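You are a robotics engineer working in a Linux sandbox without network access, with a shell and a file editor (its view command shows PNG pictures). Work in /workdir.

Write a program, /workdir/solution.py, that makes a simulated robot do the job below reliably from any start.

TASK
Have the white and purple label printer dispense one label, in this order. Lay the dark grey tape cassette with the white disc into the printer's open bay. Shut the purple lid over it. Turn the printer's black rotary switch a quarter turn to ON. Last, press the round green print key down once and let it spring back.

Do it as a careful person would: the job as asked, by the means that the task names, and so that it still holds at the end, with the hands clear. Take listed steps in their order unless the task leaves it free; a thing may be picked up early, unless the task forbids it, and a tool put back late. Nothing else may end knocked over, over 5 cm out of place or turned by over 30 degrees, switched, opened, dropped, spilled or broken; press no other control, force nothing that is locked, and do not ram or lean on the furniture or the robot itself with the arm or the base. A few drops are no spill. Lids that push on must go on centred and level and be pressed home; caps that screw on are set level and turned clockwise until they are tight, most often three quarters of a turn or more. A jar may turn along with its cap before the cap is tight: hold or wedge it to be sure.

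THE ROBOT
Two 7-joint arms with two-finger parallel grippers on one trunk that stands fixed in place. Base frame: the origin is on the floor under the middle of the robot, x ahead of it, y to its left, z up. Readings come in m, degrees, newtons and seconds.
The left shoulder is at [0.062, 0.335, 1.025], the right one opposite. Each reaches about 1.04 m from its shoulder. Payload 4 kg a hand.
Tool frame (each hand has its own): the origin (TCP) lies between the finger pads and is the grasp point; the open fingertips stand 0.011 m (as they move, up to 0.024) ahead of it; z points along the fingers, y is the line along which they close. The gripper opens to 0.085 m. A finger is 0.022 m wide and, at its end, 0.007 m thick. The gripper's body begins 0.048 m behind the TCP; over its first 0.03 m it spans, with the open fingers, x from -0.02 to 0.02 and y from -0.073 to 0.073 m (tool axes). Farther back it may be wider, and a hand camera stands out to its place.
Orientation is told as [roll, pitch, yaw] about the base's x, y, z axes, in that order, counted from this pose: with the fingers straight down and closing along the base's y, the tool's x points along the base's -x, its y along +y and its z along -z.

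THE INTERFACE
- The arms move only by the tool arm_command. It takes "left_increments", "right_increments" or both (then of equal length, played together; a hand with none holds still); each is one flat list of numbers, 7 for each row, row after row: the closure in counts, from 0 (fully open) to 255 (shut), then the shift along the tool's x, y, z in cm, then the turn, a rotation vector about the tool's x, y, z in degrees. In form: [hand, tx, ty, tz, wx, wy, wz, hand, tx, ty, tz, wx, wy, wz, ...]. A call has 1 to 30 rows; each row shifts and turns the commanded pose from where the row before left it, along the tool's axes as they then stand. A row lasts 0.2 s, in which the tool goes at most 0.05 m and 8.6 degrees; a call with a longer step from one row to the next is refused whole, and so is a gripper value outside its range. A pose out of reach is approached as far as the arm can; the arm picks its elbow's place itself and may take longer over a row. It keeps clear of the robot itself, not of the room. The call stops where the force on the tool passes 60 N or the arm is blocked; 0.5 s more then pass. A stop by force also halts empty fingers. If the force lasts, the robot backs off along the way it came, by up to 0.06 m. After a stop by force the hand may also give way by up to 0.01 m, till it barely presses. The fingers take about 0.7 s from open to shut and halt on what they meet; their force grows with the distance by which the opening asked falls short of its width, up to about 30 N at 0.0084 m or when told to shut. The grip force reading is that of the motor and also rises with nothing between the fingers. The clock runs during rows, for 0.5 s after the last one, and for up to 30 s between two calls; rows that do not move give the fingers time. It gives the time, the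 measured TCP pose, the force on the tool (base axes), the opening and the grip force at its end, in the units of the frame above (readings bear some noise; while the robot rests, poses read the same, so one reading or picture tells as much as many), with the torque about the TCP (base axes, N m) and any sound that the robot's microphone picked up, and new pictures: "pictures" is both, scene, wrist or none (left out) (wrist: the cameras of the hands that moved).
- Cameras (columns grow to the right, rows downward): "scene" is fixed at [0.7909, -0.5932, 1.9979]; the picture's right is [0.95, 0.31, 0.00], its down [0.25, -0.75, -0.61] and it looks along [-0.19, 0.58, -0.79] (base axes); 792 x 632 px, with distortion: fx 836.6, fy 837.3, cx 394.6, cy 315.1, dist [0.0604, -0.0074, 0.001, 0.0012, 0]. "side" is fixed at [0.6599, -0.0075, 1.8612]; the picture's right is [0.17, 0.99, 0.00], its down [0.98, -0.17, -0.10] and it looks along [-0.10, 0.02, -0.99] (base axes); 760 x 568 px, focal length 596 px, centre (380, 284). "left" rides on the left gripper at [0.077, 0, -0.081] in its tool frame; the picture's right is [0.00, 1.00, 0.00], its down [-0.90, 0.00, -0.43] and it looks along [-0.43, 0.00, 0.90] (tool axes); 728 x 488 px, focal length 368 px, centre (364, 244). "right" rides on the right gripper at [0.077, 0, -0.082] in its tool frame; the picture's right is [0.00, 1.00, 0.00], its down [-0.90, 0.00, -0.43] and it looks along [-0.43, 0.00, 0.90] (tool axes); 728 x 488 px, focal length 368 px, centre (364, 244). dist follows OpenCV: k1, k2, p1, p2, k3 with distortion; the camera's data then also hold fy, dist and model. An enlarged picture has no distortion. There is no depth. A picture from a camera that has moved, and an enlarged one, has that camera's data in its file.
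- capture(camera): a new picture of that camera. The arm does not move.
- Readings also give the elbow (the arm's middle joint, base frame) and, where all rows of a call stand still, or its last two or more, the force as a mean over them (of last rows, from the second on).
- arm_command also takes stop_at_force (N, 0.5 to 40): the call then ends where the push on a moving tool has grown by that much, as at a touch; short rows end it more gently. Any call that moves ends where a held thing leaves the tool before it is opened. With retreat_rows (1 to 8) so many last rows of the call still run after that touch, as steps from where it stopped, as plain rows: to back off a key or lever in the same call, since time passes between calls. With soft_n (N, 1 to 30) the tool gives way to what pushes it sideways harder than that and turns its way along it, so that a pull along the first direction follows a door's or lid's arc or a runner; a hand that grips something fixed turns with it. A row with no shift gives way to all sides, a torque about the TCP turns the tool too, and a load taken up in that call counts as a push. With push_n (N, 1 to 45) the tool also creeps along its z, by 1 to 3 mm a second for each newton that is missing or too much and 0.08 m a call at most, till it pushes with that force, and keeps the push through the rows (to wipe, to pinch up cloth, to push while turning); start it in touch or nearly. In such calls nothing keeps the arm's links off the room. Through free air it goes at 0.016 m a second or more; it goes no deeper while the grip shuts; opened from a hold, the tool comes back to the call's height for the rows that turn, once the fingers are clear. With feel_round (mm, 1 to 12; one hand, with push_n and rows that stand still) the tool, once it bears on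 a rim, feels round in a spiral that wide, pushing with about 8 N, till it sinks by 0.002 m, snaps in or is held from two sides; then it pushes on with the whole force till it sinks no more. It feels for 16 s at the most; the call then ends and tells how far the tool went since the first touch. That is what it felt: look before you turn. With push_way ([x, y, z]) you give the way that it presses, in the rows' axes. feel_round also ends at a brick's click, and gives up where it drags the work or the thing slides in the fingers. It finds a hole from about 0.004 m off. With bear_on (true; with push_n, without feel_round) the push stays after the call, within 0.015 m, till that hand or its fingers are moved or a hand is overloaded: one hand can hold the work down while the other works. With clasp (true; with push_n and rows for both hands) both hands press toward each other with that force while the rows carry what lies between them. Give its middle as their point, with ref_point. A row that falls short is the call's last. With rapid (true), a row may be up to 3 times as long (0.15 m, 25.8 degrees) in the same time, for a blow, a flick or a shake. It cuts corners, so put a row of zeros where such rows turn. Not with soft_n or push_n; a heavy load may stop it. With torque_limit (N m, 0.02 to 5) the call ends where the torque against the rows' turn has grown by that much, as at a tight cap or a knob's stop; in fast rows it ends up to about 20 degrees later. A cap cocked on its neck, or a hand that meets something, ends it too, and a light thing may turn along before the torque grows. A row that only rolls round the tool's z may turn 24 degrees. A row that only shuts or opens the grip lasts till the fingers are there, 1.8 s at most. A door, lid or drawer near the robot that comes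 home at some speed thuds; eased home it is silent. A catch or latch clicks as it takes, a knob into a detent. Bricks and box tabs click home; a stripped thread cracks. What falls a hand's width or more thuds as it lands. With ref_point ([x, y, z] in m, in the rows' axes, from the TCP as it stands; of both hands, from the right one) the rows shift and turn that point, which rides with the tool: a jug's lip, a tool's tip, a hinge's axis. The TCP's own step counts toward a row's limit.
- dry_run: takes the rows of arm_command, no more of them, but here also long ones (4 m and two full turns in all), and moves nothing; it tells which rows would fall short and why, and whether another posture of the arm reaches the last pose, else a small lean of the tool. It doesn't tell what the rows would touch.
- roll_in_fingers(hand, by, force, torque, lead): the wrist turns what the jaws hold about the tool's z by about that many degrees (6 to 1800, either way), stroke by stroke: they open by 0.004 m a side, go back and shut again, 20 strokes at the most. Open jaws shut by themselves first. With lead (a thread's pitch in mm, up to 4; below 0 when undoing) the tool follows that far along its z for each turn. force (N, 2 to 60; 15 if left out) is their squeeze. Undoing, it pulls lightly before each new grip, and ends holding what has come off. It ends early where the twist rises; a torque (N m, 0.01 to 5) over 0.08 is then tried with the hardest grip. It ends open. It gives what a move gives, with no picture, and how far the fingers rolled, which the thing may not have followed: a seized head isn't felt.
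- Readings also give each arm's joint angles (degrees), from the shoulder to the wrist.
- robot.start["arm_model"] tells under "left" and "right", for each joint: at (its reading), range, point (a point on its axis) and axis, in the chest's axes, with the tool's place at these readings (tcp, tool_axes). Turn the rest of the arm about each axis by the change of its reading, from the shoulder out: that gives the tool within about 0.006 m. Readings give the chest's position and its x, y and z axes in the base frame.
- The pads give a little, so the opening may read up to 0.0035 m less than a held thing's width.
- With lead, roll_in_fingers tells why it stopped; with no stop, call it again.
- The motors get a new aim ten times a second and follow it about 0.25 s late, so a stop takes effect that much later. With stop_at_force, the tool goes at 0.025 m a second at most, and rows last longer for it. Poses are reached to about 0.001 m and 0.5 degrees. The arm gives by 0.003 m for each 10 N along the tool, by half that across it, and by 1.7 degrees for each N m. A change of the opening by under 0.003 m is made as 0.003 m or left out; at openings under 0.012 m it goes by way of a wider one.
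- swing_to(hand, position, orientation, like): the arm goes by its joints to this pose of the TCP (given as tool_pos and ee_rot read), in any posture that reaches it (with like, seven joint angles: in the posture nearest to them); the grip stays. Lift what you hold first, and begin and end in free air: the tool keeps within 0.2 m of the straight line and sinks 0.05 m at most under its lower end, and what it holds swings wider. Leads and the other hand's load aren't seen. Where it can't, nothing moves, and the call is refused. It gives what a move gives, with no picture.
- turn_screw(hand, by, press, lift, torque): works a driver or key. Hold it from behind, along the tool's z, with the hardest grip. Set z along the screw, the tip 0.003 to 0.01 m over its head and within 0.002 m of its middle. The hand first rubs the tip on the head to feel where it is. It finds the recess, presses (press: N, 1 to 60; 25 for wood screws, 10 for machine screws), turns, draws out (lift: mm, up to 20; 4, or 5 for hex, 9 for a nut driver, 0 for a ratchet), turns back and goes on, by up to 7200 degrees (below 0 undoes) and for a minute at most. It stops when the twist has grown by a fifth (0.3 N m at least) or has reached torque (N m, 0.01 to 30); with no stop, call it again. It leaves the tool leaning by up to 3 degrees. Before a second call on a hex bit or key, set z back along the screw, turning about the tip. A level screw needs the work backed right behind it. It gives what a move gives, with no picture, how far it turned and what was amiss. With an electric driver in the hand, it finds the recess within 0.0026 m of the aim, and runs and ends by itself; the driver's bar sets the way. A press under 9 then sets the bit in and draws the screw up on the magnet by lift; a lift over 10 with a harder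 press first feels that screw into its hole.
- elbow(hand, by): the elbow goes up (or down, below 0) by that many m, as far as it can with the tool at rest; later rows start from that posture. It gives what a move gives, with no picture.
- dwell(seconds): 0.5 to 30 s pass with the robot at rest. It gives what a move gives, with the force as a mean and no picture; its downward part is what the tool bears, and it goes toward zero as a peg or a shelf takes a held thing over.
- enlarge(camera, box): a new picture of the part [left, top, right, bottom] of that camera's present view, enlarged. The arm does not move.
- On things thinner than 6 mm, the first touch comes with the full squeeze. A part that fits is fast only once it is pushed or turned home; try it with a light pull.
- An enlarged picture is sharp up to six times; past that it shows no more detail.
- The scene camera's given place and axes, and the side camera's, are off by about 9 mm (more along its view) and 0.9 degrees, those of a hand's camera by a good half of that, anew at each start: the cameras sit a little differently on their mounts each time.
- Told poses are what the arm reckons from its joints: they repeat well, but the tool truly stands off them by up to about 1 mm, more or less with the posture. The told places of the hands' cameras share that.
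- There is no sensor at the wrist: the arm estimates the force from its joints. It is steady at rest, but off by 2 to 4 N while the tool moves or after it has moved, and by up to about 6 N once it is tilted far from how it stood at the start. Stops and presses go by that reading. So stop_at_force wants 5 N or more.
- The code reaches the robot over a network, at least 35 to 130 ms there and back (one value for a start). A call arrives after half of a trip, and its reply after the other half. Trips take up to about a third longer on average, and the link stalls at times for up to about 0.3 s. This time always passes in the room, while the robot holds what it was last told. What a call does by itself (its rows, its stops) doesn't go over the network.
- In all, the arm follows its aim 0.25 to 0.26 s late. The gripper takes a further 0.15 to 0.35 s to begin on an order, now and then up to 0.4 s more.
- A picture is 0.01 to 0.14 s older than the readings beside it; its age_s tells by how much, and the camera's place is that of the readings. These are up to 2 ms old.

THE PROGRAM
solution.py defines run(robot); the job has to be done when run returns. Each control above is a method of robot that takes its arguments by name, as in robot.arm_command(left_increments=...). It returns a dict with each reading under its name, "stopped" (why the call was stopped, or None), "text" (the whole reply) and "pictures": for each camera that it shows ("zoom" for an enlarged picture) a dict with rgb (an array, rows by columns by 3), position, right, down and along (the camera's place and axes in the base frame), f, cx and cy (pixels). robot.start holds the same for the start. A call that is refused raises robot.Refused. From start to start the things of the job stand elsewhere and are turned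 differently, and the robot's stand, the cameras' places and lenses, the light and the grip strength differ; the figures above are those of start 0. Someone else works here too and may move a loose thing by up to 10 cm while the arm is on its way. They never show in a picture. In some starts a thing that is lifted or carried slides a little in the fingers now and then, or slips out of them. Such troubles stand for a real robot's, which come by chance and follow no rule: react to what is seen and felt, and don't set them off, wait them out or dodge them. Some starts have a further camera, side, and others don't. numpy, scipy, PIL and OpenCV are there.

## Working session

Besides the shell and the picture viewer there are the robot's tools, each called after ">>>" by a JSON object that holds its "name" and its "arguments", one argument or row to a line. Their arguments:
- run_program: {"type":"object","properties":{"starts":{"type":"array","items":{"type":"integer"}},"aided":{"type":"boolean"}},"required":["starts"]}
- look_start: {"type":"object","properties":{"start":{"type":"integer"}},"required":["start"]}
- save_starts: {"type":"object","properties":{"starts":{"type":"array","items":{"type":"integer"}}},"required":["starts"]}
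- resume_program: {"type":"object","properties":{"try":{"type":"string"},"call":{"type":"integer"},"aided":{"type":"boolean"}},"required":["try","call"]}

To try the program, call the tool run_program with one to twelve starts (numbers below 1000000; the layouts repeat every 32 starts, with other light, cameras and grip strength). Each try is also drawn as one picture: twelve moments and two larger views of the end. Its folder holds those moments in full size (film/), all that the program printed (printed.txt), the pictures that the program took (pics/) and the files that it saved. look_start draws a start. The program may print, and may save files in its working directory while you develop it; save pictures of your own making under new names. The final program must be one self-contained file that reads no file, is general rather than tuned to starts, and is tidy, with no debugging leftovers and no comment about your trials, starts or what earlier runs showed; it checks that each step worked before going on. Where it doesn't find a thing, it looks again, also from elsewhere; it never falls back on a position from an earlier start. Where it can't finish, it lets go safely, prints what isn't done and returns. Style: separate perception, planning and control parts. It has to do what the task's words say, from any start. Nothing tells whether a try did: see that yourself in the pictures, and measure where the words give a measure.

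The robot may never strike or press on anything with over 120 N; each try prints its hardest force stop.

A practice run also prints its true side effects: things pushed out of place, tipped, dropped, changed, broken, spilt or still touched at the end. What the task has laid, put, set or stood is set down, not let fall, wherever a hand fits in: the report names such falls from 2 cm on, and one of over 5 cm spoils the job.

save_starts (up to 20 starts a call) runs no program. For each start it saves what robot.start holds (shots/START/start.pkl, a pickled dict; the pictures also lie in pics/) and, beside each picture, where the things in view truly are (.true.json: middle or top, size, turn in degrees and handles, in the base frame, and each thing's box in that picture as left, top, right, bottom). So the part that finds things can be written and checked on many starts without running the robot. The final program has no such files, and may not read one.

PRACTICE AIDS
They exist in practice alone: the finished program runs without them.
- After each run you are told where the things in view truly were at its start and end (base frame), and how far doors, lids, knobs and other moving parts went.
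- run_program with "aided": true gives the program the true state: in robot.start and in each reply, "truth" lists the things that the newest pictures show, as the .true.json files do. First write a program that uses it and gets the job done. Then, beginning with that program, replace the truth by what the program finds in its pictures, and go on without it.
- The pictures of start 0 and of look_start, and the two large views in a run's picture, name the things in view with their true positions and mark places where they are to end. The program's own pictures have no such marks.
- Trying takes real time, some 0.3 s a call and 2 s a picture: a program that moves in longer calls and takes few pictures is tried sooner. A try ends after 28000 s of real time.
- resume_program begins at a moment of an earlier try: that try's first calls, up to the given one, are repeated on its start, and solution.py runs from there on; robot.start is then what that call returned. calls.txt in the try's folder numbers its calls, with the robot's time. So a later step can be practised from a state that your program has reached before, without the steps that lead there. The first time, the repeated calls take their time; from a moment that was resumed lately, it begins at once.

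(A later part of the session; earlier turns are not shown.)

>>> {"name": "run_program", "arguments": {
  "starts": [42,43,44,45,46,48,49,51,69,79],
  "aided": true
}}

```text
start 42: the program ran to its end; ended at 211 s after 146 calls; force stops 0; side effects: none; picture: runs/021_start42/film.png
truly, at the start (base frame, m): tape cassette middle [0.543, 0.102, 0.888], turned 13.0 degrees; label printer cassette bay top [0.83, 0.06, 0.92], turned -90.0 degrees; label printer lid middle [0.887, 0.06, 0.984], turned to 110.0 degrees (shut 0.0, open 110.0); label printer switch middle [0.83, -0.025, 0.953], turned to 0.0 degrees (shut 0.0, open 90.0); label printer print key middle [0.755, -0.03, 0.921], slid to -0.0 (shut 0.0, open 0.005); ceiling light switch middle [0.48, 0.467, 1.2], turned to 7.0 degrees (shut -7.0, open 7.0); painted finger plate middle [0.57, -0.12, 0.884], turned 0.0 degrees; spliced lead middle [0.57, -0.2, 0.885], turned 5.0 degrees; hot-air stand nozzle middle [0.702, -0.38, 1.153], slid to 0.0 (shut 0.0, open 0.1)
truly, at the end (base frame, m): tape cassette middle [0.835, 0.062, 0.928], turned -2.0 degrees; label printer cassette bay top [0.835, 0.062, 0.92], turned -92.0 degrees; label printer lid middle [0.831, 0.062, 0.943], turned to -0.0 degrees (shut 0.0, open 110.0); label printer switch middle [0.832, -0.023, 0.953], turned to 90.0 degrees (shut 0.0, open 90.0); label printer print key middle [0.757, -0.025, 0.921], slid to -0.0 (shut 0.0, open 0.005); label printer middle [0.805, 0.045, 0.91], turned -92.0 degrees; hot-air stand nozzle middle [0.702, -0.38, 1.153], slid to 0.0 (shut 0.0, open 0.1); painted finger plate middle [0.57, -0.12, 0.884], turned 0.0 degrees; spliced lead middle [0.57, -0.2, 0.885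], turned 5.0 degrees; twelve volt bulb middle [0.6, -0.55, 0.906], turned -90.0 degrees; electric bench wire drawer middle [0.688, -0.04, 0.738], slid to 0.0 (shut 0.0, open 0.351); six volt bulb middle [0.6, -0.6, 0.903], turned -90.0 degrees; label printer cord middle [1.02, -0.052, 0.907]; hot-air stand dial middle [0.777, -0.416, 0.928], turned to 0.0 degrees (shut 0.0, open 120.0); ceiling light switch middle [0.48, 0.467, 1.2], turned to 7.0 degrees (shut -7.0, open 7.0)
truly, parts that move: label printer lid turns from 0 (shut) to 110 (open) degrees: 110 at the start, -0 to 110 on the way, -0 at the end; label printer switch turns from 0 (shut) to 90 (open) degrees: 0 at the start, 0 to 90 on the way, 90 at the end; label printer print key slides from 0 (shut) to 5 (open) mm: -0 at the start, -0 to 5 on the way, -0 at the end; ceiling light switch turns from -7 (shut) to 7 (open) degrees: 7 at the start, 7 to 7 on the way, 7 at the end; hot-air stand nozzle slides from 0 (shut) to 100 (open) mm: 0 at the start, 0 to 0 on the way, 0 at the end; hot-air stand dial turns from 0 (shut) to 120 (open) degrees: 0 at the start, 0 to 0 on the way, 0 at the end; electric bench wire drawer slides from 0 (shut) to 351 (open) mm: 0 at the start, 0 to 0 on the way, 0 at the end; electric bench tape drawer slides from 0 (shut) to 351 (open) mm: 0 at the start, 0 to 0 on the way, 0 at the end
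The label is out.

start 43: the program ran to its end; ended at 215 s after 142 calls; force stops 0; side effects: none; picture: runs/021_start43/film.png
truly, at the start (base frame, m): tape cassette middle [0.623, -0.044, 0.888], turned -23.0 degrees; label printer cassette bay top [0.88, 0.06, 0.92], turned -90.0 degrees; label printer lid middle [0.937, 0.06, 0.984], turned to 110.0 degrees (shut 0.0, open 110.0); label printer switch middle [0.88, -0.025, 0.953], turned to 0.0 degrees (shut 0.0, open 90.0); label printer print key middle [0.805, -0.03, 0.921], slid to -0.0 (shut 0.0, open 0.005); ceiling light switch middle [0.53, 0.467, 1.2], turned to 7.0 degrees (shut -7.0, open 7.0); painted finger plate middle [0.62, -0.12, 0.884], turned 0.0 degrees; spliced lead middle [0.62, -0.2, 0.885], turned 5.0 degrees
truly, at the end (base frame, m): tape cassette middle [0.883, 0.06, 0.928], turned -3.0 degrees; label printer cassette bay top [0.883, 0.06, 0.92], turned -93.0 degrees; label printer lid middle [0.879, 0.06, 0.943], turned to -0.0 degrees (shut 0.0, open 110.0); label printer switch middle [0.879, -0.025, 0.953], turned to 90.0 degrees (shut 0.0, open 90.0); label printer print key middle [0.804, -0.026, 0.921], slid to -0.0 (shut 0.0, open 0.005); label printer middle [0.853, 0.044, 0.91], turned -93.0 degrees; painted finger plate middle [0.62, -0.12, 0.884], turned 0.0 degrees; hot-air stand nozzle middle [0.752, -0.38, 1.153], slid to 0.0 (shut 0.0, open 0.1); crimps drawer middle [1.076, 0.068, 1.257], slid to 0.0 (shut 0.0, open 0.1); spliced lead middle [0.62, -0.2, 0.885], turned 5.0 degrees; sleeves drawer middle [1.076, 0.164, 1.257], slid to -0.0 (shut 0.0, open 0.1); diodes drawer middle [1.076, 0.164, 1.313], slid to 0.0 (shut 0.0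, open 0.1); electric bench wire drawer middle [0.738, -0.04, 0.738], slid to 0.0 (shut 0.0, open 0.351); twelve volt bulb middle [0.65, -0.55, 0.906], turned -90.0 degrees; label printer cord middle [1.069, -0.053, 0.907]; ceiling light switch middle [0.53, 0.467, 1.2], turned to 7.0 degrees (shut -7.0, open 7.0)
truly, parts that move: label printer lid turns from 0 (shut) to 110 (open) degrees: 110 at the start, -0 to 110 on the way, -0 at the end; label printer switch turns from 0 (shut) to 90 (open) degrees: 0 at the start, 0 to 90 on the way, 90 at the end; label printer print key slides from 0 (shut) to 5 (open) mm: -0 at the start, -0 to 5 on the way, -0 at the end; ceiling light switch turns from -7 (shut) to 7 (open) degrees: 7 at the start, 7 to 7 on the way, 7 at the end; hot-air stand nozzle slides from 0 (shut) to 100 (open) mm: 0 at the start, 0 to 0 on the way, 0 at the end; crimps drawer slides from 0 (shut) to 100 (open) mm: 0 at the start, 0 to 0 on the way, 0 at the end; sleeves drawer slides from 0 (shut) to 100 (open) mm: -0 at the start, -0 to -0 on the way, -0 at the end; diodes drawer slides from 0 (shut) to 100 (open) mm: 0 at the start, 0 to 0 on the way, 0 at the end
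The label is out.

start 44: the program ran to its end; ended at 263 s after 180 calls; force stops 0; side effects: none; picture: runs/021_start44/film.png
truly, at the start (base frame, m): tape cassette middle [0.667, 0.134, 0.888], turned 92.0 degrees; label printer cassette bay top [0.83, 0.06, 0.92], turned -90.0 degrees; label printer lid middle [0.887, 0.06, 0.984], turned to 110.0 degrees (shut 0.0, open 110.0); label printer switch middle [0.83, -0.025, 0.953], turned to 0.0 degrees (shut 0.0, open 90.0); label printer print key middle [0.755, -0.03, 0.921], slid to -0.0 (shut 0.0, open 0.005); ceiling light switch middle [0.48, 0.467, 1.2], turned to 7.0 degrees (shut -7.0, open 7.0); painted finger plate middle [0.57, -0.12, 0.884], turned 0.0 degrees; spliced lead middle [0.57, -0.2, 0.885], turned 5.0 degrees; hot-air stand nozzle middle [0.702, -0.38, 1.153], slid to 0.0 (shut 0.0, open 0.1)
truly, at the end (base frame, m): tape cassette middle [0.835, 0.057, 0.928], turned 87.0 degrees; label printer cassette bay top [0.835, 0.057, 0.92], turned -93.0 degrees; label printer lid middle [0.831, 0.057, 0.943], turned to -0.0 degrees (shut 0.0, open 110.0); label printer switch middle [0.83, -0.028, 0.953], turned to 90.0 degrees (shut 0.0, open 90.0); label printer print key middle [0.755, -0.028, 0.921], slid to -0.0 (shut 0.0, open 0.005); label printer middle [0.804, 0.041, 0.91], turned -93.0 degrees; hot-air stand nozzle middle [0.702, -0.38, 1.153], slid to 0.0 (shut 0.0, open 0.1); painted finger plate middle [0.57, -0.12, 0.884], turned 0.0 degrees; spliced lead middle [0.57, -0.2, 0.885], turned 5.0 degrees; crimps drawer middle [1.026, 0.068, 1.257], slid to 0.0 (shut 0.0, open 0.1); relays drawer middle [1.026, -0.028, 1.257], slid to -0.0 (shut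 0.0, open 0.1); leds drawer middle [1.026, 0.068, 1.313], slid to -0.0 (shut 0.0, open 0.1); twelve volt bulb middle [0.6, -0.55, 0.906], turned -90.0 degrees; fuses two a drawer middle [1.026, -0.028, 1.313], slid to -0.0 (shut 0.0, open 0.1); switches drawer middle [1.026, -0.124, 1.257], slid to 0.0 (shut 0.0, open 0.1); electric bench wire drawer middle [0.688, -0.04, 0.738], slid to 0.0 (shut 0.0, open 0.351)
truly, parts that move: label printer lid turns from 0 (shut) to 110 (open) degrees: 110 at the start, -0 to 110 on the way, -0 at the end; label printer switch turns from 0 (shut) to 90 (open) degrees: 0 at the start, 0 to 90 on the way, 90 at the end; label printer print key slides from 0 (shut) to 5 (open) mm: -0 at the start, -0 to 4.6 on the way, -0 at the end; ceiling light switch turns from -7 (shut) to 7 (open) degrees: 7 at the start, 7 to 7 on the way, 7 at the end; hot-air stand nozzle slides from 0 (shut) to 100 (open) mm: 0 at the start, 0 to 0 on the way, 0 at the end; crimps drawer slides from 0 (shut) to 100 (open) mm: 0 at the start, 0 to 0 on the way, 0 at the end; relays drawer slides from 0 (shut) to 100 (open) mm: -0 at the start, -0 to -0 on the way, -0 at the end; leds drawer slides from 0 (shut) to 100 (open) mm: -0 at the start, -0 to -0 on the way, -0 at the end
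Setback: the views of the printer don't agree.
Setback: the views of the printer don't agree.
Setback: the cassette isn't where it was.
The label is out.

start 45: the program ran to its end; ended at 208 s after 144 calls; force stops 0; side effects: none; picture: runs/021_start45/film.png
truly, at the start (base frame, m): tape cassette middle [0.615, 0.088, 0.888], turned 163.0 degrees; label printer cassette bay top [0.83, 0.06, 0.92], turned -90.0 degrees; label printer lid middle [0.887, 0.06, 0.984], turned to 110.0 degrees (shut 0.0, open 110.0); label printer switch middle [0.83, -0.025, 0.953], turned to 0.0 degrees (shut 0.0, open 90.0); label printer print key middle [0.755, -0.03, 0.921], slid to -0.0 (shut 0.0, open 0.005); ceiling light switch middle [0.48, 0.467, 1.2], turned to 7.0 degrees (shut -7.0, open 7.0); painted finger plate middle [0.57, -0.12, 0.884], turned 0.0 degrees; spliced lead middle [0.57, -0.2, 0.885], turned 5.0 degrees; hot-air stand nozzle middle [0.702, -0.38, 1.153], slid to 0.0 (shut 0.0, open 0.1)
truly, at the end (base frame, m): label printer cassette bay top [0.834, 0.057, 0.92], turned -93.0 degrees; label printer lid middle [0.83, 0.058, 0.943], turned to -0.0 degrees (shut 0.0, open 110.0); label printer switch middle [0.83, -0.027, 0.953], turned to 90.0 degrees (shut 0.0, open 90.0); label printer print key middle [0.755, -0.028, 0.921], slid to -0.0 (shut 0.0, open 0.005); label printer middle [0.804, 0.042, 0.91], turned -93.0 degrees; hot-air stand nozzle middle [0.702, -0.38, 1.153], slid to 0.0 (shut 0.0, open 0.1); painted finger plate middle [0.57, -0.12, 0.884], turned 0.0 degrees; crimps drawer middle [1.026, 0.068, 1.257], slid to 0.0 (shut 0.0, open 0.1); spliced lead middle [0.57, -0.2, 0.885], turned 5.0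 degrees; relays drawer middle [1.026, -0.028, 1.257], slid to -0.0 (shut 0.0, open 0.1); sleeves drawer middle [1.026, 0.164, 1.257], slid to -0.0 (shut 0.0, open 0.1); leds drawer middle [1.026, 0.068, 1.313], slid to -0.0 (shut 0.0, open 0.1); fuses two a drawer middle [1.026, -0.028, 1.313], slid to -0.0 (shut 0.0, open 0.1); switches drawer middle [1.026, -0.124, 1.257], slid to 0.0 (shut 0.0, open 0.1); electric bench wire drawer middle [0.688, -0.04, 0.738], slid to 0.0 (shut 0.0, open 0.351); four hundred seventy r drawer middle [1.026, 0.068, 1.369], slid to 0.0 (shut 0.0, open 0.1)
truly, parts that move: label printer lid turns from 0 (shut) to 110 (open) degrees: 110 at the start, -0 to 110 on the way, -0 at the end; label printer switch turns from 0 (shut) to 90 (open) degrees: 0 at the start, 0 to 90 on the way, 90 at the end; label printer print key slides from 0 (shut) to 5 (open) mm: -0 at the start, -0 to 5 on the way, -0 at the end; ceiling light switch turns from -7 (shut) to 7 (open) degrees: 7 at the start, 7 to 7 on the way, 7 at the end; hot-air stand nozzle slides from 0 (shut) to 100 (open) mm: 0 at the start, 0 to 0 on the way, 0 at the end; crimps drawer slides from 0 (shut) to 100 (open) mm: 0 at the start, 0 to 0 on the way, 0 at the end; relays drawer slides from 0 (shut) to 100 (open) mm: -0 at the start, -0 to -0 on the way, -0 at the end; sleeves drawer slides from 0 (shut) to 100 (open) mm: -0 at the start, -0 to -0 on the way, -0 at the end
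The label is out.

start 46: the program ran to its end; ended at 218 s after 150 calls; force stops 0; side effects: none; picture: runs/021_start46/film.png
truly, at the start (base frame, m): tape cassette middle [0.545, 0.104, 0.888], turned 102.0 degrees; label printer cassette bay top [0.83, 0.11, 0.92], turned -90.0 degrees; label printer lid middle [0.887, 0.11, 0.984], turned to 110.0 degrees (shut 0.0, open 110.0); label printer switch middle [0.83, 0.025, 0.953], turned to 0.0 degrees (shut 0.0, open 90.0); label printer print key middle [0.755, 0.02, 0.921], slid to -0.0 (shut 0.0, open 0.005); ceiling light switch middle [0.48, 0.517, 1.2], turned to 7.0 degrees (shut -7.0, open 7.0); spliced lead middle [0.57, -0.15, 0.885], turned 5.0 degrees; painted finger plate middle [0.57, -0.07, 0.884], turned 0.0 degrees; hot-air stand nozzle middle [0.702, -0.33, 1.153], slid to 0.0 (shut 0.0, open 0.1)
truly, at the end (base frame, m): tape cassette middle [0.833, 0.112, 0.928], turned 88.0 degrees; label printer cassette bay top [0.833, 0.112, 0.92], turned -92.0 degrees; label printer lid middle [0.829, 0.112, 0.943], turned to -0.0 degrees (shut 0.0, open 110.0); label printer switch middle [0.831, 0.027, 0.953], turned to 90.0 degrees (shut 0.0, open 90.0); label printer print key middle [0.756, 0.024, 0.921], slid to -0.0 (shut 0.0, open 0.005); label printer middle [0.803, 0.095, 0.91], turned -92.0 degrees; hot-air stand nozzle middle [0.702, -0.33, 1.153], slid to 0.0 (shut 0.0, open 0.1); painted finger plate middle [0.57, -0.07, 0.884], turned 0.0 degrees; crimps drawer middle [1.026, 0.118, 1.257], slid to 0.0 (shut 0.0, open 0.1); spliced lead middle [0.57, -0.15, 0.885], turned 5.0 degrees; twelve volt bulb middle [0.6, -0.5, 0.906], turned -90.0 degrees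; sleeves drawer middle [1.026, 0.214, 1.257], slid to -0.0 (shut 0.0, open 0.1); leds drawer middle [1.026, 0.118, 1.313], slid to -0.0 (shut 0.0, open 0.1); diodes drawer middle [1.026, 0.214, 1.313], slid to 0.0 (shut 0.0, open 0.1); six volt bulb middle [0.6, -0.55, 0.903], turned -90.0 degrees; switches drawer middle [1.026, -0.074, 1.257], slid to 0.0 (shut 0.0, open 0.1)
truly, parts that move: label printer lid turns from 0 (shut) to 110 (open) degrees: 110 at the start, -0 to 110 on the way, -0 at the end; label printer switch turns from 0 (shut) to 90 (open) degrees: 0 at the start, 0 to 90 on the way, 90 at the end; label printer print key slides from 0 (shut) to 5 (open) mm: -0 at the start, -0 to 5 on the way, -0 at the end; ceiling light switch turns from -7 (shut) to 7 (open) degrees: 7 at the start, 7 to 7 on the way, 7 at the end; hot-air stand nozzle slides from 0 (shut) to 100 (open) mm: 0 at the start, 0 to 0 on the way, 0 at the end; crimps drawer slides from 0 (shut) to 100 (open) mm: 0 at the start, 0 to 0 on the way, 0 at the end; sleeves drawer slides from 0 (shut) to 100 (open) mm: -0 at the start, -0 to -0 on the way, -0 at the end; leds drawer slides from 0 (shut) to 100 (open) mm: -0 at the start, -0 to -0 on the way, -0 at the end
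The label is out.

start 48: the program ran to its end; ended at 204 s after 148 calls; force stops 0; side effects: none; picture: runs/021_start48/film.png
truly, at the start (base frame, m): tape cassette middle [0.539, 0.013, 0.888], turned 0.0 degrees; label printer cassette bay top [0.83, 0.01, 0.92], turned -90.0 degrees; label printer lid middle [0.887, 0.01, 0.984], turned to 110.0 degrees (shut 0.0, open 110.0); label printer switch middle [0.83, -0.075, 0.953], turned to 0.0 degrees (shut 0.0, open 90.0); label printer print key middle [0.755, -0.08, 0.921], slid to -0.0 (shut 0.0, open 0.005); ceiling light switch middle [0.48, 0.417, 1.2], turned to 7.0 degrees (shut -7.0, open 7.0); painted finger plate middle [0.57, -0.17, 0.884], turned 0.0 degrees; spliced lead middle [0.57, -0.25, 0.885], turned 5.0 degrees; hot-air stand nozzle middle [0.702, -0.43, 1.153], slid to 0.0 (shut 0.0, open 0.1)
truly, at the end (base frame, m): tape cassette middle [0.833, 0.009, 0.928], turned -3.0 degrees; label printer cassette bay top [0.834, 0.009, 0.92], turned -93.0 degrees; label printer lid middle [0.83, 0.009, 0.943], turned to -0.0 degrees (shut 0.0, open 110.0); label printer switch middle [0.83, -0.076, 0.953], turned to 90.0 degrees (shut 0.0, open 90.0); label printer print key middle [0.755, -0.077, 0.921], slid to -0.0 (shut 0.0, open 0.005); label printer middle [0.803, -0.007, 0.91], turned -93.0 degrees; painted finger plate middle [0.57, -0.17, 0.884], turned 0.0 degrees; hot-air stand nozzle middle [0.702, -0.43, 1.153], slid to 0.0 (shut 0.0, open 0.1); crimps drawer middle [1.026, 0.018, 1.257], slid to 0.0 (shut 0.0, open 0.1); spliced lead middle [0.57, -0.25, 0.885], turned 5.0 degrees; sleeves drawer middle [1.026, 0.114, 1.257], slid to -0.0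 (shut 0.0, open 0.1); relays drawer middle [1.026, -0.078, 1.257], slid to -0.0 (shut 0.0, open 0.1); leds drawer middle [1.026, 0.018, 1.313], slid to -0.0 (shut 0.0, open 0.1); four hundred seventy r drawer middle [1.026, 0.018, 1.369], slid to 0.0 (shut 0.0, open 0.1); electric bench wire drawer middle [0.688, -0.09, 0.738], slid to 0.0 (shut 0.0, open 0.351); label printer cord middle [1.019, -0.103, 0.907]
truly, parts that move: label printer lid turns from 0 (shut) to 110 (open) degrees: 110 at the start, -0 to 110 on the way, -0 at the end; label printer switch turns from 0 (shut) to 90 (open) degrees: 0 at the start, 0 to 90 on the way, 90 at the end; label printer print key slides from 0 (shut) to 5 (open) mm: -0 at the start, -0 to 5 on the way, -0 at the end; ceiling light switch turns from -7 (shut) to 7 (open) degrees: 7 at the start, 7 to 7 on the way, 7 at the end; hot-air stand nozzle slides from 0 (shut) to 100 (open) mm: 0 at the start, 0 to 0 on the way, 0 at the end; crimps drawer slides from 0 (shut) to 100 (open) mm: 0 at the start, 0 to 0 on the way, 0 at the end; relays drawer slides from 0 (shut) to 100 (open) mm: -0 at the start, -0 to -0 on the way, -0 at the end; sleeves drawer slides from 0 (shut) to 100 (open) mm: -0 at the start, -0 to -0 on the way, -0 at the end
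The label is out.

start 49: the program ran to its end; ended at 210 s after 144 calls; force stops 0; side effects: none; picture: runs/021_start49/film.png
truly, at the start (base frame, m): tape cassette middle [0.543, 0.066, 0.888], turned 126.0 degrees; label printer cassette bay top [0.83, 0.06, 0.92], turned -90.0 degrees; label printer lid middle [0.887, 0.06, 0.984], turned to 110.0 degrees (shut 0.0, open 110.0); label printer switch middle [0.83, -0.025, 0.953], turned to 0.0 degrees (shut 0.0, open 90.0); label printer print key middle [0.755, -0.03, 0.921], slid to -0.0 (shut 0.0, open 0.005); ceiling light switch middle [0.48, 0.467, 1.2], turned to 7.0 degrees (shut -7.0, open 7.0); painted finger plate middle [0.57, -0.12, 0.884], turned 0.0 degrees; spliced lead middle [0.57, -0.2, 0.885], turned 5.0 degrees; hot-air stand nozzle middle [0.702, -0.38, 1.153], slid to 0.0 (shut 0.0, open 0.1)
truly, at the end (base frame, m): label printer cassette bay top [0.833, 0.06, 0.92], turned -92.0 degrees; label printer lid middle [0.829, 0.06, 0.943], turned to -0.0 degrees (shut 0.0, open 110.0); label printer switch middle [0.83, -0.025, 0.953], turned to 90.0 degrees (shut 0.0, open 90.0); label printer print key middle [0.755, -0.028, 0.921], slid to -0.0 (shut 0.0, open 0.005); label printer middle [0.802, 0.043, 0.91], turned -92.0 degrees; hot-air stand nozzle middle [0.702, -0.38, 1.153], slid to 0.0 (shut 0.0, open 0.1); painted finger plate middle [0.57, -0.12, 0.884], turned 0.0 degrees; spliced lead middle [0.57, -0.2, 0.885], turned 5.0 degrees; crimps drawer middle [1.026, 0.068, 1.257], slid to 0.0 (shut 0.0, open 0.1); relays drawer middle [1.026, -0.028, 1.257], slid to -0.0 (shut 0.0, open 0.1); twelve volt bulb middle [0.6, -0.55, 0.906],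 turned -90.0 degrees; electric bench wire drawer middle [0.688, -0.04, 0.738], slid to 0.0 (shut 0.0, open 0.351); six volt bulb middle [0.6, -0.6, 0.903], turned -90.0 degrees; label printer cord middle [1.019, -0.053, 0.907]; ceiling light switch middle [0.48, 0.467, 1.2], turned to 7.0 degrees (shut -7.0, open 7.0)
truly, parts that move: label printer lid turns from 0 (shut) to 110 (open) degrees: 110 at the start, -0 to 110 on the way, -0 at the end; label printer switch turns from 0 (shut) to 90 (open) degrees: 0 at the start, 0 to 90 on the way, 90 at the end; label printer print key slides from 0 (shut) to 5 (open) mm: -0 at the start, -0 to 5 on the way, -0 at the end; ceiling light switch turns from -7 (shut) to 7 (open) degrees: 7 at the start, 7 to 7 on the way, 7 at the end; hot-air stand nozzle slides from 0 (shut) to 100 (open) mm: 0 at the start, 0 to 0 on the way, 0 at the end; crimps drawer slides from 0 (shut) to 100 (open) mm: 0 at the start, 0 to 0 on the way, 0 at the end; relays drawer slides from 0 (shut) to 100 (open) mm: -0 at the start, -0 to -0 on the way, -0 at the end; electric bench wire drawer slides from 0 (shut) to 351 (open) mm: 0 at the start, 0 to 0 on the way, 0 at the end
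The label is out.

start 51: the program ran to its end; ended at 205 s after 138 calls; force stops 0; side effects: none; picture: runs/021_start51/film.png
truly, at the start (base frame, m): tape cassette middle [0.551, 0.017, 0.888], turned 155.0 degrees; label printer cassette bay top [0.83, 0.11, 0.92], turned -90.0 degrees; label printer lid middle [0.887, 0.11, 0.984], turned to 110.0 degrees (shut 0.0, open 110.0); label printer switch middle [0.83, 0.025, 0.953], turned to 0.0 degrees (shut 0.0, open 90.0); label printer print key middle [0.755, 0.02, 0.921], slid to -0.0 (shut 0.0, open 0.005); spliced lead middle [0.57, -0.15, 0.885], turned 5.0 degrees; painted finger plate middle [0.57, -0.07, 0.884], turned 0.0 degrees; ceiling light switch middle [0.48, 0.517, 1.2], turned to 7.0 degrees (shut -7.0, open 7.0); hot-air stand nozzle middle [0.702, -0.33, 1.153], slid to 0.0 (shut 0.0, open 0.1)
truly, at the end (base frame, m): tape cassette middle [0.833, 0.109, 0.928], turned 178.0 degrees; label printer cassette bay top [0.833, 0.109, 0.92], turned -92.0 degrees; label printer lid middle [0.829, 0.11, 0.943], turned to -0.0 degrees (shut 0.0, open 110.0); label printer switch middle [0.83, 0.025, 0.953], turned to 90.0 degrees (shut 0.0, open 90.0); label printer print key middle [0.755, 0.022, 0.921], slid to -0.0 (shut 0.0, open 0.005); label printer middle [0.803, 0.093, 0.91], turned -92.0 degrees; hot-air stand nozzle middle [0.702, -0.33, 1.153], slid to 0.0 (shut 0.0, open 0.1); painted finger plate middle [0.57, -0.07, 0.884], turned 0.0 degrees; spliced lead middle [0.57, -0.15, 0.885], turned 5.0 degrees; crimps drawer middle [1.026, 0.118, 1.257], slid to 0.0 (shut 0.0, open 0.1); twelve volt bulb middle [0.6, -0.5, 0.906], turned -90.0 degrees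; relays drawer middle [1.026, 0.022, 1.257], slid to -0.0 (shut 0.0, open 0.1); fuses two a drawer middle [1.026, 0.022, 1.313], slid to -0.0 (shut 0.0, open 0.1); diodes drawer middle [1.026, 0.214, 1.313], slid to 0.0 (shut 0.0, open 0.1); six volt bulb middle [0.6, -0.55, 0.903], turned -90.0 degrees; electric bench wire drawer middle [0.688, 0.01, 0.738], slid to 0.0 (shut 0.0, open 0.351)
truly, parts that move: label printer lid turns from 0 (shut) to 110 (open) degrees: 110 at the start, -0 to 110 on the way, -0 at the end; label printer switch turns from 0 (shut) to 90 (open) degrees: 0 at the start, 0 to 90 on the way, 90 at the end; label printer print key slides from 0 (shut) to 5 (open) mm: -0 at the start, -0 to 5 on the way, -0 at the end; ceiling light switch turns from -7 (shut) to 7 (open) degrees: 7 at the start, 7 to 7 on the way, 7 at the end; hot-air stand nozzle slides from 0 (shut) to 100 (open) mm: 0 at the start, 0 to 0 on the way, 0 at the end; crimps drawer slides from 0 (shut) to 100 (open) mm: 0 at the start, 0 to 0 on the way, 0 at the end; relays drawer slides from 0 (shut) to 100 (open) mm: -0 at the start, -0 to -0 on the way, -0 at the end; fuses two a drawer slides from 0 (shut) to 100 (open) mm: -0 at the start, -0 to -0 on the way, -0 at the end
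The label is out.

start 69: the program ran to its end; ended at 231 s after 161 calls; force stops 0; side effects: none; picture: runs/021_start69/film.png
truly, at the start (base frame, m): tape cassette middle [0.811, -0.074, 0.888], turned -52.0 degrees; label printer cassette bay top [0.88, 0.11, 0.92], turned -90.0 degrees; label printer lid middle [0.937, 0.11, 0.984], turned to 110.0 degrees (shut 0.0, open 110.0); label printer switch middle [0.88, 0.025, 0.953], turned to 0.0 degrees (shut 0.0, open 90.0); label printer print key middle [0.805, 0.02, 0.921], slid to -0.0 (shut 0.0, open 0.005); twelve volt bulb middle [0.65, -0.5, 0.906], turned -90.0 degrees; six volt bulb middle [0.65, -0.55, 0.903], turned -90.0 degrees
truly, at the end (base frame, m): tape cassette middle [0.882, 0.11, 0.928], turned -2.0 degrees; label printer cassette bay top [0.883, 0.11, 0.92], turned -92.0 degrees; label printer lid middle [0.879, 0.111, 0.943], turned to -0.0 degrees (shut 0.0, open 110.0); label printer switch middle [0.879, 0.025, 0.953], turned to 89.9 degrees (shut 0.0, open 90.0); label printer print key middle [0.804, 0.023, 0.921], slid to -0.0 (shut 0.0, open 0.005); label printer middle [0.852, 0.094, 0.91], turned -92.0 degrees; painted finger plate middle [0.62, -0.07, 0.884], turned 0.0 degrees; crimps drawer middle [1.076, 0.118, 1.257], slid to 0.0 (shut 0.0, open 0.1); spliced lead middle [0.62, -0.15, 0.885], turned 5.0 degrees; relays drawer middle [1.076, 0.022, 1.257], slid to -0.0 (shut 0.0, open 0.1); sleeves drawer middle [1.076, 0.214, 1.257], slid to -0.0 (shut 0.0, open 0.1); leds drawer middle [1.076, 0.118, 1.313], slid to -0.0 (shut 0.0, open 0.1); parts packet middle [1.1, 0.1, 1.252], turned -90.0 degrees; parts packet middle [1.1,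 0.139, 1.252], turned -90.0 degrees; fuses two a drawer middle [1.076, 0.022, 1.313], slid to -0.0 (shut 0.0, open 0.1); parts packet middle [1.1, 0.196, 1.252], turned -91.0 degrees
truly, parts that move: label printer lid turns from 0 (shut) to 110 (open) degrees: 110 at the start, -0 to 110 on the way, -0 at the end; label printer switch turns from 0 (shut) to 90 (open) degrees: 0 at the start, 0 to 90 on the way, 89.9 at the end; label printer print key slides from 0 (shut) to 5 (open) mm: -0 at the start, -0 to 5 on the way, -0 at the end; crimps drawer slides from 0 (shut) to 100 (open) mm: 0 at the start, 0 to 0 on the way, 0 at the end; relays drawer slides from 0 (shut) to 100 (open) mm: -0 at the start, -0 to -0 on the way, -0 at the end; sleeves drawer slides from 0 (shut) to 100 (open) mm: -0 at the start, -0 to -0 on the way, -0 at the end; leds drawer slides from 0 (shut) to 100 (open) mm: -0 at the start, -0 to -0 on the way, -0 at the end; fuses two a drawer slides from 0 (shut) to 100 (open) mm: -0 at the start, -0 to -0 on the way, -0 at the end
The label is out.

start 79: the program ran to its end; ended at 231 s after 160 calls; force stops 0; side effects: none; picture: runs/021_start79/film.png
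truly, at the start (base frame, m): tape cassette middle [0.78, -0.066, 0.888], turned -76.0 degrees; label printer cassette bay top [0.83, 0.11, 0.92], turned -90.0 degrees; label printer lid middle [0.887, 0.11, 0.984], turned to 110.0 degrees (shut 0.0, open 110.0); label printer switch middle [0.83, 0.025, 0.953], turned to 0.0 degrees (shut 0.0, open 90.0); label printer print key middle [0.755, 0.02, 0.921], slid to -0.0 (shut 0.0, open 0.005); ceiling light switch middle [0.48, 0.517, 1.2], turned to 7.0 degrees (shut -7.0, open 7.0); spliced lead middle [0.57, -0.15, 0.885], turned 5.0 degrees; painted finger plate middle [0.57, -0.07, 0.884], turned 0.0 degrees; hot-air stand nozzle middle [0.702, -0.33, 1.153], slid to 0.0 (shut 0.0, open 0.1)
truly, at the end (base frame, m): tape cassette middle [0.831, 0.111, 0.928], turned -92.0 degrees; label printer cassette bay top [0.833, 0.111, 0.92], turned -92.0 degrees; label printer lid middle [0.829, 0.111, 0.943], turned to -0.0 degrees (shut 0.0, open 110.0); label printer switch middle [0.83, 0.026, 0.953], turned to 90.0 degrees (shut 0.0, open 90.0); label printer print key middle [0.755, 0.023, 0.921], slid to -0.0 (shut 0.0, open 0.005); label printer middle [0.802, 0.094, 0.91], turned -92.0 degrees; hot-air stand nozzle middle [0.702, -0.33, 1.153], slid to 0.0 (shut 0.0, open 0.1); painted finger plate middle [0.57, -0.07, 0.884], turned 0.0 degrees; parts packet middle [0.999, 0.1, 1.252], turned -90.0 degrees; parts packet middle [0.999, 0.139, 1.252], turned -91.0 degrees; crimps drawer middle [1.026, 0.118, 1.257], slid to 0.0 (shut 0.0, open 0.1); spliced lead middle [0.57, -0.15, 0.885], turned 5.0 degrees; twelve volt bulb middle [0.6, -0.5, 0.906], turned -90.0 degrees; relays drawer middle [1.026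, 0.022, 1.257], slid to -0.0 (shut 0.0, open 0.1); sleeves drawer middle [1.026, 0.214, 1.257], slid to -0.0 (shut 0.0, open 0.1); leds drawer middle [1.026, 0.118, 1.313], slid to -0.0 (shut 0.0, open 0.1)
truly, parts that move: label printer lid turns from 0 (shut) to 110 (open) degrees: 110 at the start, -0 to 110 on the way, -0 at the end; label printer switch turns from 0 (shut) to 90 (open) degrees: 0 at the start, 0 to 90 on the way, 90 at the end; label printer print key slides from 0 (shut) to 5 (open) mm: -0 at the start, -0 to 5 on the way, -0 at the end; ceiling light switch turns from -7 (shut) to 7 (open) degrees: 7 at the start, 7 to 7 on the way, 7 at the end; hot-air stand nozzle slides from 0 (shut) to 100 (open) mm: 0 at the start, 0 to 0 on the way, 0 at the end; crimps drawer slides from 0 (shut) to 100 (open) mm: 0 at the start, 0 to 0 on the way, 0 at the end; relays drawer slides from 0 (shut) to 100 (open) mm: -0 at the start, -0 to -0 on the way, -0 at the end; sleeves drawer slides from 0 (shut) to 100 (open) mm: -0 at the start, -0 to -0 on the way, -0 at the end
The label is out.
```

```bash
cd /workdir && python3 dev/sum.py 021; echo; sed -n 1,90p runs/021_start44/trace.txt | cut -c1-230
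```

```text
021_start42 wallgap 0.21 q5 -7..28 q6 12..104 q7 -74..25 share 0.96 n 150 none 0 {'loadP': 15, 'shutP': 15} ['92:shut:click', '119:turn:click', '137:prin:click']  cpu 2.914
021_start43 wallgap 0.23 q5 -45..-3 q6 -6..106 q7 -47..47 share 0.94 n 148 none 0 {'loadP': 13, 'shutP': 21, 'prinP': 7} ['91:shut:click', '117:turn:click', '133:prin:click']  cpu 2.910
021_start44 wallgap 0.26 q5 -43..16 q6 13..100 q7 -58..43 share 0.61 n 133 none 1 {'loadP': 13, 'shutP': 17} ['129:shut:click', '155:turn:click', '170:prin:click']  cpu 4.188
021_start45 wallgap 0.25 q5 -24..14 q6 12..100 q7 -57..36 share 0.94 n 143 none 0 {'loadP': 12, 'shutP': 17} ['90:shut:click', '119:turn:click', '135:prin:click']  cpu 2.885
021_start46 wallgap 0.24 q5 -5..28 q6 9..100 q7 -71..28 share 0.92 n 139 none 0 {'loadP': 15, 'shutP': 19, 'prinP': 6} ['97:shut:click', '125:turn:click', '141:prin:click']  cpu 3.031
021_start48 wallgap 0.23 q5 -44..-5 q6 5..101 q7 -55..36 share 0.93 n 143 none 0 {'loadP': 16, 'shutP': 20, 'prinP': 6} ['95:shut:click', '121:turn:click', '139:prin:click']  cpu 3.044
021_start49 wallgap 0.21 q5 -9..26 q6 12..100 q7 -88..25 share 0.91 n 142 none 0 {'loadP': 13, 'shutP': 19, 'prinP': 6} ['92:shut:click', '118:turn:click', '134:prin:click']  cpu 2.854
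021_start51 wallgap 0.32 q5 -48..-4 q6 13..108 q7 -42..48 share 0.95 n 143 none 0 {'loadP': 15, 'shutP': 15, 'prinP': 9} ['87:shut:click', '113:turn:click', '129:prin:click']  cpu 2.756
021_start69 wallgap 0.25 q5 -42..5 q6 -2..100 q7 -52..46 share 0.93 n 147 none 0 {'load': 7, 'loadP': 15, 'shutP': 23} ['106:shut:click', '134:turn:click', '152:prin:click']  cpu 3.177
021_start79 wallgap 0.25 q5 -22..14 q6 -12..106 q7 -64..31 share 0.93 n 150 none 0 {'load': 6, 'loadP': 15, 'shutP': 17} ['106:shut:click', '132:turn:click', '151:prin:click']  cpu 3.466

1 t2.8 get_ready r11 [0.4178, -0.331, 1.1901] az28.7 t0.2 F [-1.1, 0.6, 0.1] w 0.0852 q [12, 6, 14, 74, -2, 100, 148] el [0.11, -0.33, 1.44] 
2 t6.6 get_ready r8 [0.3448, 0.1507, 1.1897] az44.8 t0.1 F [1.1, -0.4, 2.2] w 0.0852 q [36, 4, 4, 76, 0, 100, -32] el [0.08, 0.32, 1.45] 
3 capture {'camera': 'side'}
      T cassette [0.667, 0.134, 0.888] 0 92.0; bay [0.83, 0.06, 0.92]  -90.0; lid 110.0; switch 0.0; key -0.0
      > track_printer [0.8338, 0.0617, 0.9535] yaw 0.5 slope 0.0 share 1.00 n 220
4 t10.6 survey/look_at/go/travel r12 [0.7224, 0.0496, 1.1374] az-15.1 t25.9 F [1.5, -1.9, 3.1] w 0.0852 q [27, 42, 8, 34, -2, 79, -7] el [0.31, 0.21, 1.34] 
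5 t12.1 survey/look_at/view/view r1 [0.7231, 0.0505, 1.1365] az-15.1 t25.9 F [1.2, -1.8, 3.3] w 0.0852 q [27, 42, 8, 34, -2, 79, -7] el [0.31, 0.21, 1.34] 
      T cassette [0.667, 0.134, 0.888] 0 92.0; bay [0.83, 0.06, 0.92]  -90.0; lid 110.0; switch 0.0; key -0.0
      > track_printer [0.8305, 0.0584, 0.9439] yaw -0.1 slope 0.0 share 0.99 n 218
6 t15.1 survey/go/travel r12 [0.7076, 0.0403, 1.0435] az-10.2 t45.1 F [0.4, -0.6, 2.3] w 0.0852 q [38, 30, 13, 84, 16, 24, 8] el [0.23, 0.2, 1.39] 
7 t15.9 survey/view/view/picture r1 [0.7079, 0.0404, 1.0433] az-10.1 t45.0 F [0.7, -0.5, 2.3] w 0.0852 q [38, 30, 13, 84, 16, 24, 8] el [0.23, 0.2, 1.39] 
      T cassette [0.667, 0.134, 0.888] 0 92.0; bay [0.83, 0.06, 0.92]  -90.0; lid 110.0; switch 0.0; key -0.0
8 t18.9 survey/go/travel r12 [0.6829, 0.0021, 1.0097] az10.1 t62.1 F [-0.8, -0.8, 2.9] w 0.0852 q [82, 56, 68, 90, -2, 17, -58] el [0.12, -0.02, 1.26] 
9 t19.6 survey/view/view/picture r1 [0.6829, 0.002, 1.0095] az10.2 t62.1 F [-0.7, -1.0, 2.7] w 0.0852 q [82, 56, 68, 90, -2, 17, -58] el [0.12, -0.02, 1.26] 
      T cassette [0.667, 0.134, 0.888] 0 92.0; bay [0.83, 0.06, 0.92]  -90.0; lid 110.0; switch 0.0; key -0.0
10 t22.6 survey/go/travel r12 [0.7072, 0.0397, 1.0426] az-10.1 t45.0 F [-0.4, -1.6, 1.0] w 0.0852 q [52, 33, 37, 84, -16, 24, -46] el [0.21, 0.15, 1.38] 
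11 t23.4 survey/view/view/picture r1 [0.7076, 0.0402, 1.043] az-10.0 t45.1 F [-0.4, -1.4, 0.9] w 0.0852 q [52, 33, 37, 84, -16, 24, -46] el [0.21, 0.15, 1.38] 
      T cassette [0.667, 0.134, 0.888] 0 92.0; bay [0.83, 0.06, 0.92]  -90.0; lid 110.0; switch 0.0; key -0.0
12 t26.2 survey/go/travel r11 [0.715, 0.0234, 1.0506] az0.3 t40.2 F [0.0, -2.3, 0.2] w 0.0852 q [52, 38, 35, 70, -3, 41, -29] el [0.23, 0.13, 1.35] 
13 t27.0 survey/view/view/picture r1 [0.715, 0.0236, 1.0507] az0.0 t40.2 F [-0.3, -2.4, 0.2] w 0.0852 q [52, 38, 35, 70, -3, 41, -29] el [0.23, 0.13, 1.35] 
      T cassette [0.667, 0.134, 0.888] 0 92.0; bay [0.83, 0.06, 0.92]  -90.0; lid 110.0; switch 0.0; key -0.0
14 t29.6 survey/go/travel r10 [0.7478, 0.0387, 1.0707] az-14.6 t25.2 F [1.4, -2.9, 2.2] w 0.0852 q [31, 47, 20, 38, -12, 72, -4] el [0.33, 0.18, 1.31] 
15 t30.3 survey/view/view/picture r1 [0.7478, 0.0385, 1.0709] az-14.6 t25.2 F [1.5, -3.2, 2.2] w 0.0852 q [31, 46, 20, 38, -12, 72, -4] el [0.33, 0.18, 1.31] 
      T cassette [0.667, 0.134, 0.888] 0 92.0; bay [0.83, 0.06, 0.92]  -90.0; lid 110.0; switch 0.0; key -0.0
      > track_printer [0.8299, 0.0575, 0.9391] yaw -0.6 slope 0.0 share 0.61 n 133
16 t31.8 let_go/release r4 [0.7399, 0.0413, 1.1279] az-14.5 t25.2 F [0.3, -2.4, 0.9] w 0.0852 q [29, 47, 19, 25, -12, 84, -5] el [0.34, 0.18, 1.31] 
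17 capture {'camera': 'side'}
      T cassette [0.667, 0.134, 0.888] 0 92.0; bay [0.83, 0.06, 0.92]  -90.0; lid 110.0; switch 0.0; key -0.0
      > track_printer [0.8338, 0.0618, 0.9538] yaw 0.5 slope 0.0 share 0.94 n 206
18 t33.1 survey/look_at/go/travel r3 [0.722, 0.0504, 1.1375] az-15.1 t26.0 F [0.1, -2.5, 1.3] w 0.0852 q [30, 42, 19, 35, -11, 79, -4] el [0.31, 0.19, 1.34] 
19 t33.8 survey/look_at/view/view r1 [0.7221, 0.0502, 1.1373] az-15.1 t25.9 F [0.2, -2.3, 1.4] w 0.0852 q [30, 42, 19, 35, -11, 79, -4] el [0.31, 0.19, 1.34] 
      T cassette [0.667, 0.134, 0.888] 0 92.0; bay [0.83, 0.06, 0.92]  -90.0; lid 110.0; switch 0.0; key -0.0
      > track_printer [0.8304, 0.0584, 0.9437] yaw -0.1 slope 0.0 share 1.00 n 219
20 t36.9 survey/go/travel r12 [0.7075, 0.0407, 1.043] az-10.4 t45.0 F [-0.1, -1.9, 1.8] w 0.0852 q [42, 31, 20, 84, 7, 24, 16] el [0.22, 0.19, 1.39] 
21 t37.6 survey/view/view/picture r1 [0.7077, 0.0407, 1.0429] az-10.4 t45.0 F [-0.2, -2.0, 2.1] w 0.0852 q [42, 31, 20, 84, 7, 24, 16] el [0.22, 0.19, 1.39] 
      T cassette [0.667, 0.134, 0.888] 0 92.0; bay [0.83, 0.06, 0.92]  -90.0; lid 110.0; switch 0.0; key -0.0
22 t40.6 survey/go/travel r12 [0.6827, 0.0016, 1.0093] az9.6 t62.2 F [-1.8, -2.1, 1.0] w 0.0852 q [83, 58, 71, 90, -14, 17, -47] el [0.11, -0.02, 1.25] 
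23 t41.3 survey/view/view/picture r1 [0.6827, 0.0016, 1.0092] az9.8 t62.1 F [-1.3, -2.1, 0.9] w 0.0852 q [83, 58, 71, 90, -14, 17, -47] el [0.11, -0.02, 1.25] 
      T cassette [0.667, 0.134, 0.888] 0 92.0; bay [0.83, 0.06, 0.92]  -90.0; lid 110.0; switch 0.0; key -0.0
24 t44.6 survey/go/travel r12 [0.7067, 0.0403, 1.0433] az-10.1 t45.0 F [1.7, -0.9, 2.2] w 0.0852 q [57, 35, 44, 85, -27, 26, -38] el [0.2, 0.13, 1.37] 
25 t45.3 survey/view/view/picture r1 [0.7067, 0.0403, 1.0429] az-10.0 t45.0 F [1.4, -1.2, 2.1] w 0.0852 q [57, 35, 44, 85, -27, 26, -38] el [0.2, 0.13, 1.37] 
      T cassette [0.667, 0.134, 0.888] 0 92.0; bay [0.83, 0.06, 0.92]  -90.0; lid 110.0; switch 0.0; key -0.0
26 t48.1 survey/go/travel r11 [0.7152, 0.0234, 1.0508] az0.1 t40.0 F [-0.4, -1.4, 1.4] w 0.0852 q [57, 40, 45, 70, -14, 42, -21] el [0.22, 0.1, 1.34] 
27 t48.9 survey/view/view/picture r1 [0.7152, 0.0235, 1.0512] az-0.1 t40.1 F [-0.7, -1.6, 1.5] w 0.0852 q [57, 40, 45, 70, -14, 42, -21] el [0.22, 0.11, 1.34] 
      T cassette [0.667, 0.134, 0.888] 0 92.0; bay [0.83, 0.06, 0.92]  -90.0; lid 110.0; switch 0.0; key -0.0
28 t51.5 survey/go/travel r10 [0.7478, 0.0381, 1.0705] az-14.8 t25.2 F [0.0, -2.1, 2.5] w 0.0852 q [34, 47, 30, 38, -22, 73, -1] el [0.32, 0.16, 1.31] 
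29 t52.2 survey/view/view/picture r1 [0.7478, 0.0382, 1.0707] az-14.8 t25.3 F [0.0, -2.2, 2.6] w 0.0852 q [34, 47, 30, 38, -22, 73, -1] el [0.32, 0.16, 1.31] 
      T cassette [0.667, 0.134, 0.888] 0 92.0; bay [0.83, 0.06, 0.92]  -90.0; lid 110.0; switch 0.0; key -0.0
      > track_printer None
30 t53.7 let_go/release r4 [0.7396, 0.0405, 1.1291] az-14.7 t25.3 F [1.4, -2.6, 0.7] w 0.0852 q [31, 48, 30, 25, -22, 84, -3] el [0.33, 0.17, 1.3] 
31 capture {'camera': 'side'}
      T cassette [0.667, 0.134, 0.888] 0 92.0; bay [0.83, 0.06, 0.92]  -90.0; lid 110.0; switch 0.0; key -0.0
      > track_printer [0.8338, 0.0618, 0.9536] yaw 0.6 slope 0.0 share 0.94 n 206
32 t55.0 survey/look_at/go/travel r3 [0.722, 0.0498, 1.1382] az-15.4 t26.0 F [-0.4, -1.3, 1.7] w 0.0852 q [34, 42, 30, 35, -20, 80, -1] el [0.3, 0.18, 1.33] 
33 t55.7 survey/look_at/go/travel r1 [0.7229, 0.0505, 1.1362] az-15.4 t26.0 F [0.1, 0.1, 2.0] w 0.0852 q [34, 42, 30, 35, -20, 80, -1] el [0.3, 0.18, 1.33] 
34 t56.5 survey/look_at/view/view r1 [0.7229, 0.0505, 1.136] az-15.4 t25.9 F [0.1, -0.3, 2.2] w 0.0852 q [34, 42, 30, 35, -20, 80, -1] el [0.3, 0.18, 1.33] 
      T cassette [0.667, 0.134, 0.888] 0 92.0; bay [0.83, 0.06, 0.92]  -90.0; lid 110.0; switch 0.0; key -0.0
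      > track_printer [0.8303, 0.0589, 0.9434] yaw -0.1 slope 0.0 share 0.97 n 214
35 t59.5 survey/go/travel r12 [0.7086, 0.0416, 1.0416] az-10.0 t45.0 F [-1.9, -3.8, 0.5] w 0.0852 q [48, 32, 30, 84, -7, 24, 27] el [0.21, 0.16, 1.38] 
36 t60.2 survey/view/view/picture r1 [0.7086, 0.0415, 1.0421] az-10.1 t45.0 F [-2.0, -3.9, 0.7] w 0.0852 q [48, 32, 30, 84, -7, 24, 27] el [0.21, 0.16, 1.38] 
      T cassette [0.667, 0.134, 0.888] 0 92.0; bay [0.83, 0.06, 0.92]  -90.0; lid 110.0; switch 0.0; key -0.0
37 t63.2 survey/go/travel r12 [0.6834, 0.002, 1.0084] az9.6 t62.3 F [0.0, -1.0, 2.5] w 0.0852 q [84, 61, 76, 91, -30, 18, -34] el [0.11, -0.04, 1.23] 
38 t64.0 survey/view/view/picture r1 [0.6837, 0.0022, 1.0083] az9.6 t62.3 F [-0.9, -1.2, 3.1] w 0.0852 q [84, 61, 76, 91, -30, 18, -34] el [0.11, -0.04, 1.23] 
      T cassette [0.667, 0.134, 0.888] 0 92.0; bay [0.83, 0.06, 0.92]  -90.0; lid 110.0; switch 0.0; key -0.0
39 t67.1 survey/go/travel r12 [0.7083, 0.0415, 1.0419] az-10.0 t45.2 F [-1.1, -1.7, 1.1] w 0.0852 q [62, 38, 56, 85, -43, 29, -25] el [0.19, 0.1, 1.35] 
40 t67.8 survey/view/view/picture r1 [0.7081, 0.0414, 1.0414] az-10.1 t45.2 F [-1.3, -1.8, 1.1] w 0.0852 q [62, 38, 56, 85, -43, 29, -25] el [0.19, 0.1, 1.35] 
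      T cassette [0.667, 0.134, 0.888] 0 92.0; bay [0.83, 0.06, 0.92]  -90.0; lid 110.0; switch 0.0; key -0.0
41 t70.6 survey/go/travel r11 [0.7154, 0.0238, 1.0495] az0.1 t40.1 F [-0.1, -1.3, 2.1] w 0.0852 q [61, 44, 56, 70, -27, 44, -13] el [0.21, 0.08, 1.33] 
42 t71.4 survey/view/view/picture r1 [0.7154, 0.024, 1.0493] az-0.4 t40.1 F [0.2, -1.8, 1.4] w 0.0852 q [61, 43, 56, 71, -27, 44, -12] el [0.21, 0.08, 1.33] 
      T cassette [0.667, 0.134, 0.888] 0 92.0; bay [0.83, 0.06, 0.92]  -90.0; lid 110.0; switch 0.0; key -0.0
43 t74.1 survey/go/travel r10 [0.7483, 0.0387, 1.0695] az-14.9 t25.2 F [-0.3, -2.3, 2.8] w 0.0852 q [37, 49, 42, 38, -32, 75, 3] el [0.32, 0.14, 1.3] 
44 t74.9 survey/view/view/picture r1 [0.7484, 0.0392, 1.0697] az-14.9 t25.3 F [-0.9, -2.2, 2.3] w 0.0852 q [37, 49, 42, 39, -32, 74, 4] el [0.32, 0.14, 1.3] 
      T cassette [0.667, 0.134, 0.888] 0 92.0; bay [0.83, 0.06, 0.92]  -90.0; lid 110.0; switch 0.0; key -0.0
      > track_printer [0.8299, 0.0576, 0.9388] yaw -1.3 slope 0.0 share 0.83 n 183
45 t76.9 load_cassette/inspect_printer/look_at/go r6 [0.7266, 0.0444, 1.0523] az-16.2 t35.2 F [-1.5, -2.6, 1.6] w 0.0852 q [48, 39, 44, 68, -34, 48, 13] el [0.25, 0.14, 1.35] 
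46 t77.7 load_cassette/inspect_printer/look_at/view r1 [0.7269, 0.0448, 1.0524] az-16.2 t35.2 F [-1.6, -2.3, 1.5] w 0.0852 q [47, 39, 44, 68, -34, 48, 13] el [0.25, 0.14, 1.35] 
      T cassette [0.667, 0.134, 0.888] 0 92.0; bay [0.83, 0.06, 0.92]  -90.0; lid 110.0; switch 0.0; key -0.0
      > track_printer [0.8292, 0.0578, 0.9388] yaw -1.2 slope 0.0 share 1.00 n 218
47 capture {'camera': 'side'}
      T cassette [0.667, 0.134, 0.888] 0 92.0; bay [0.83, 0.06, 0.92]  -90.0; lid 110.0; switch 0.0; key -0.0
      > cassette [0.669, 0.1315, 0.8864] yaw 93.0 slope 3.7
48 t80.9 load_cassette/seek_cassette/look_at/go r12 [0.6037, 0.1471, 1.0302] az-13.1 t25.3 F [0.3, -2.9, 3.2] w 0.0852 q [52, 24, 47, 91, -25, 48, 14] el [0.18, 0.19, 1.41] 
49 t81.6 load_cassette/seek_cassette/look_at/go r1 [0.6031, 0.1459, 1.0317] az-13.1 t25.2 F [0.5, -2.3, 2.3] w 0.0852 q [52, 24, 47, 91, -25, 48, 14] el [0.18, 0.19, 1.41] 
50 t82.3 load_cassette/seek_cassette/look_at/view r1 [0.6032, 0.1459, 1.0317] az-13.1 t25.2 F [0.6, -2.2, 2.3] w 0.0852 q [52, 24, 47, 91, -25, 48, 14] el [0.18, 0.19, 1.41] 
      T cassette [0.667, 0.134, 0.888] 0 92.0; bay [0.83, 0.06, 0.92]  -90.0; lid 110.0; switch 0.0; key -0.0
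      > cassette [0.6658, 0.1322, 0.8858] yaw 90.9 slope 2.0
51 t85.4 load_cassette/pick/go/travel r12 [0.6557, 0.1314, 0.9653] az0.4 t31.0 F [0.5, -1.2, 2.9] w 0.0852 q [55, 36, 50, 92, -31, 35, 2] el [0.21, 0.13, 1.36] 
52 t86.2 load_cassette/pick/confirm/view r1 [0.6558, 0.1314, 0.9656] az0.2 t31.0 F [0.2, -1.3, 2.8] w 0.0852 q [55, 36, 50, 92, -31, 35, 2] el [0.21, 0.13, 1.36] 
      T cassette [0.667, 0.134, 0.888] 0 92.0; bay [0.83, 0.06, 0.92]  -90.0; lid 110.0; switch 0.0; key -0.0
      > cassette [0.6659, 0.1339, 0.8856] yaw 90.8 slope 1.2
```

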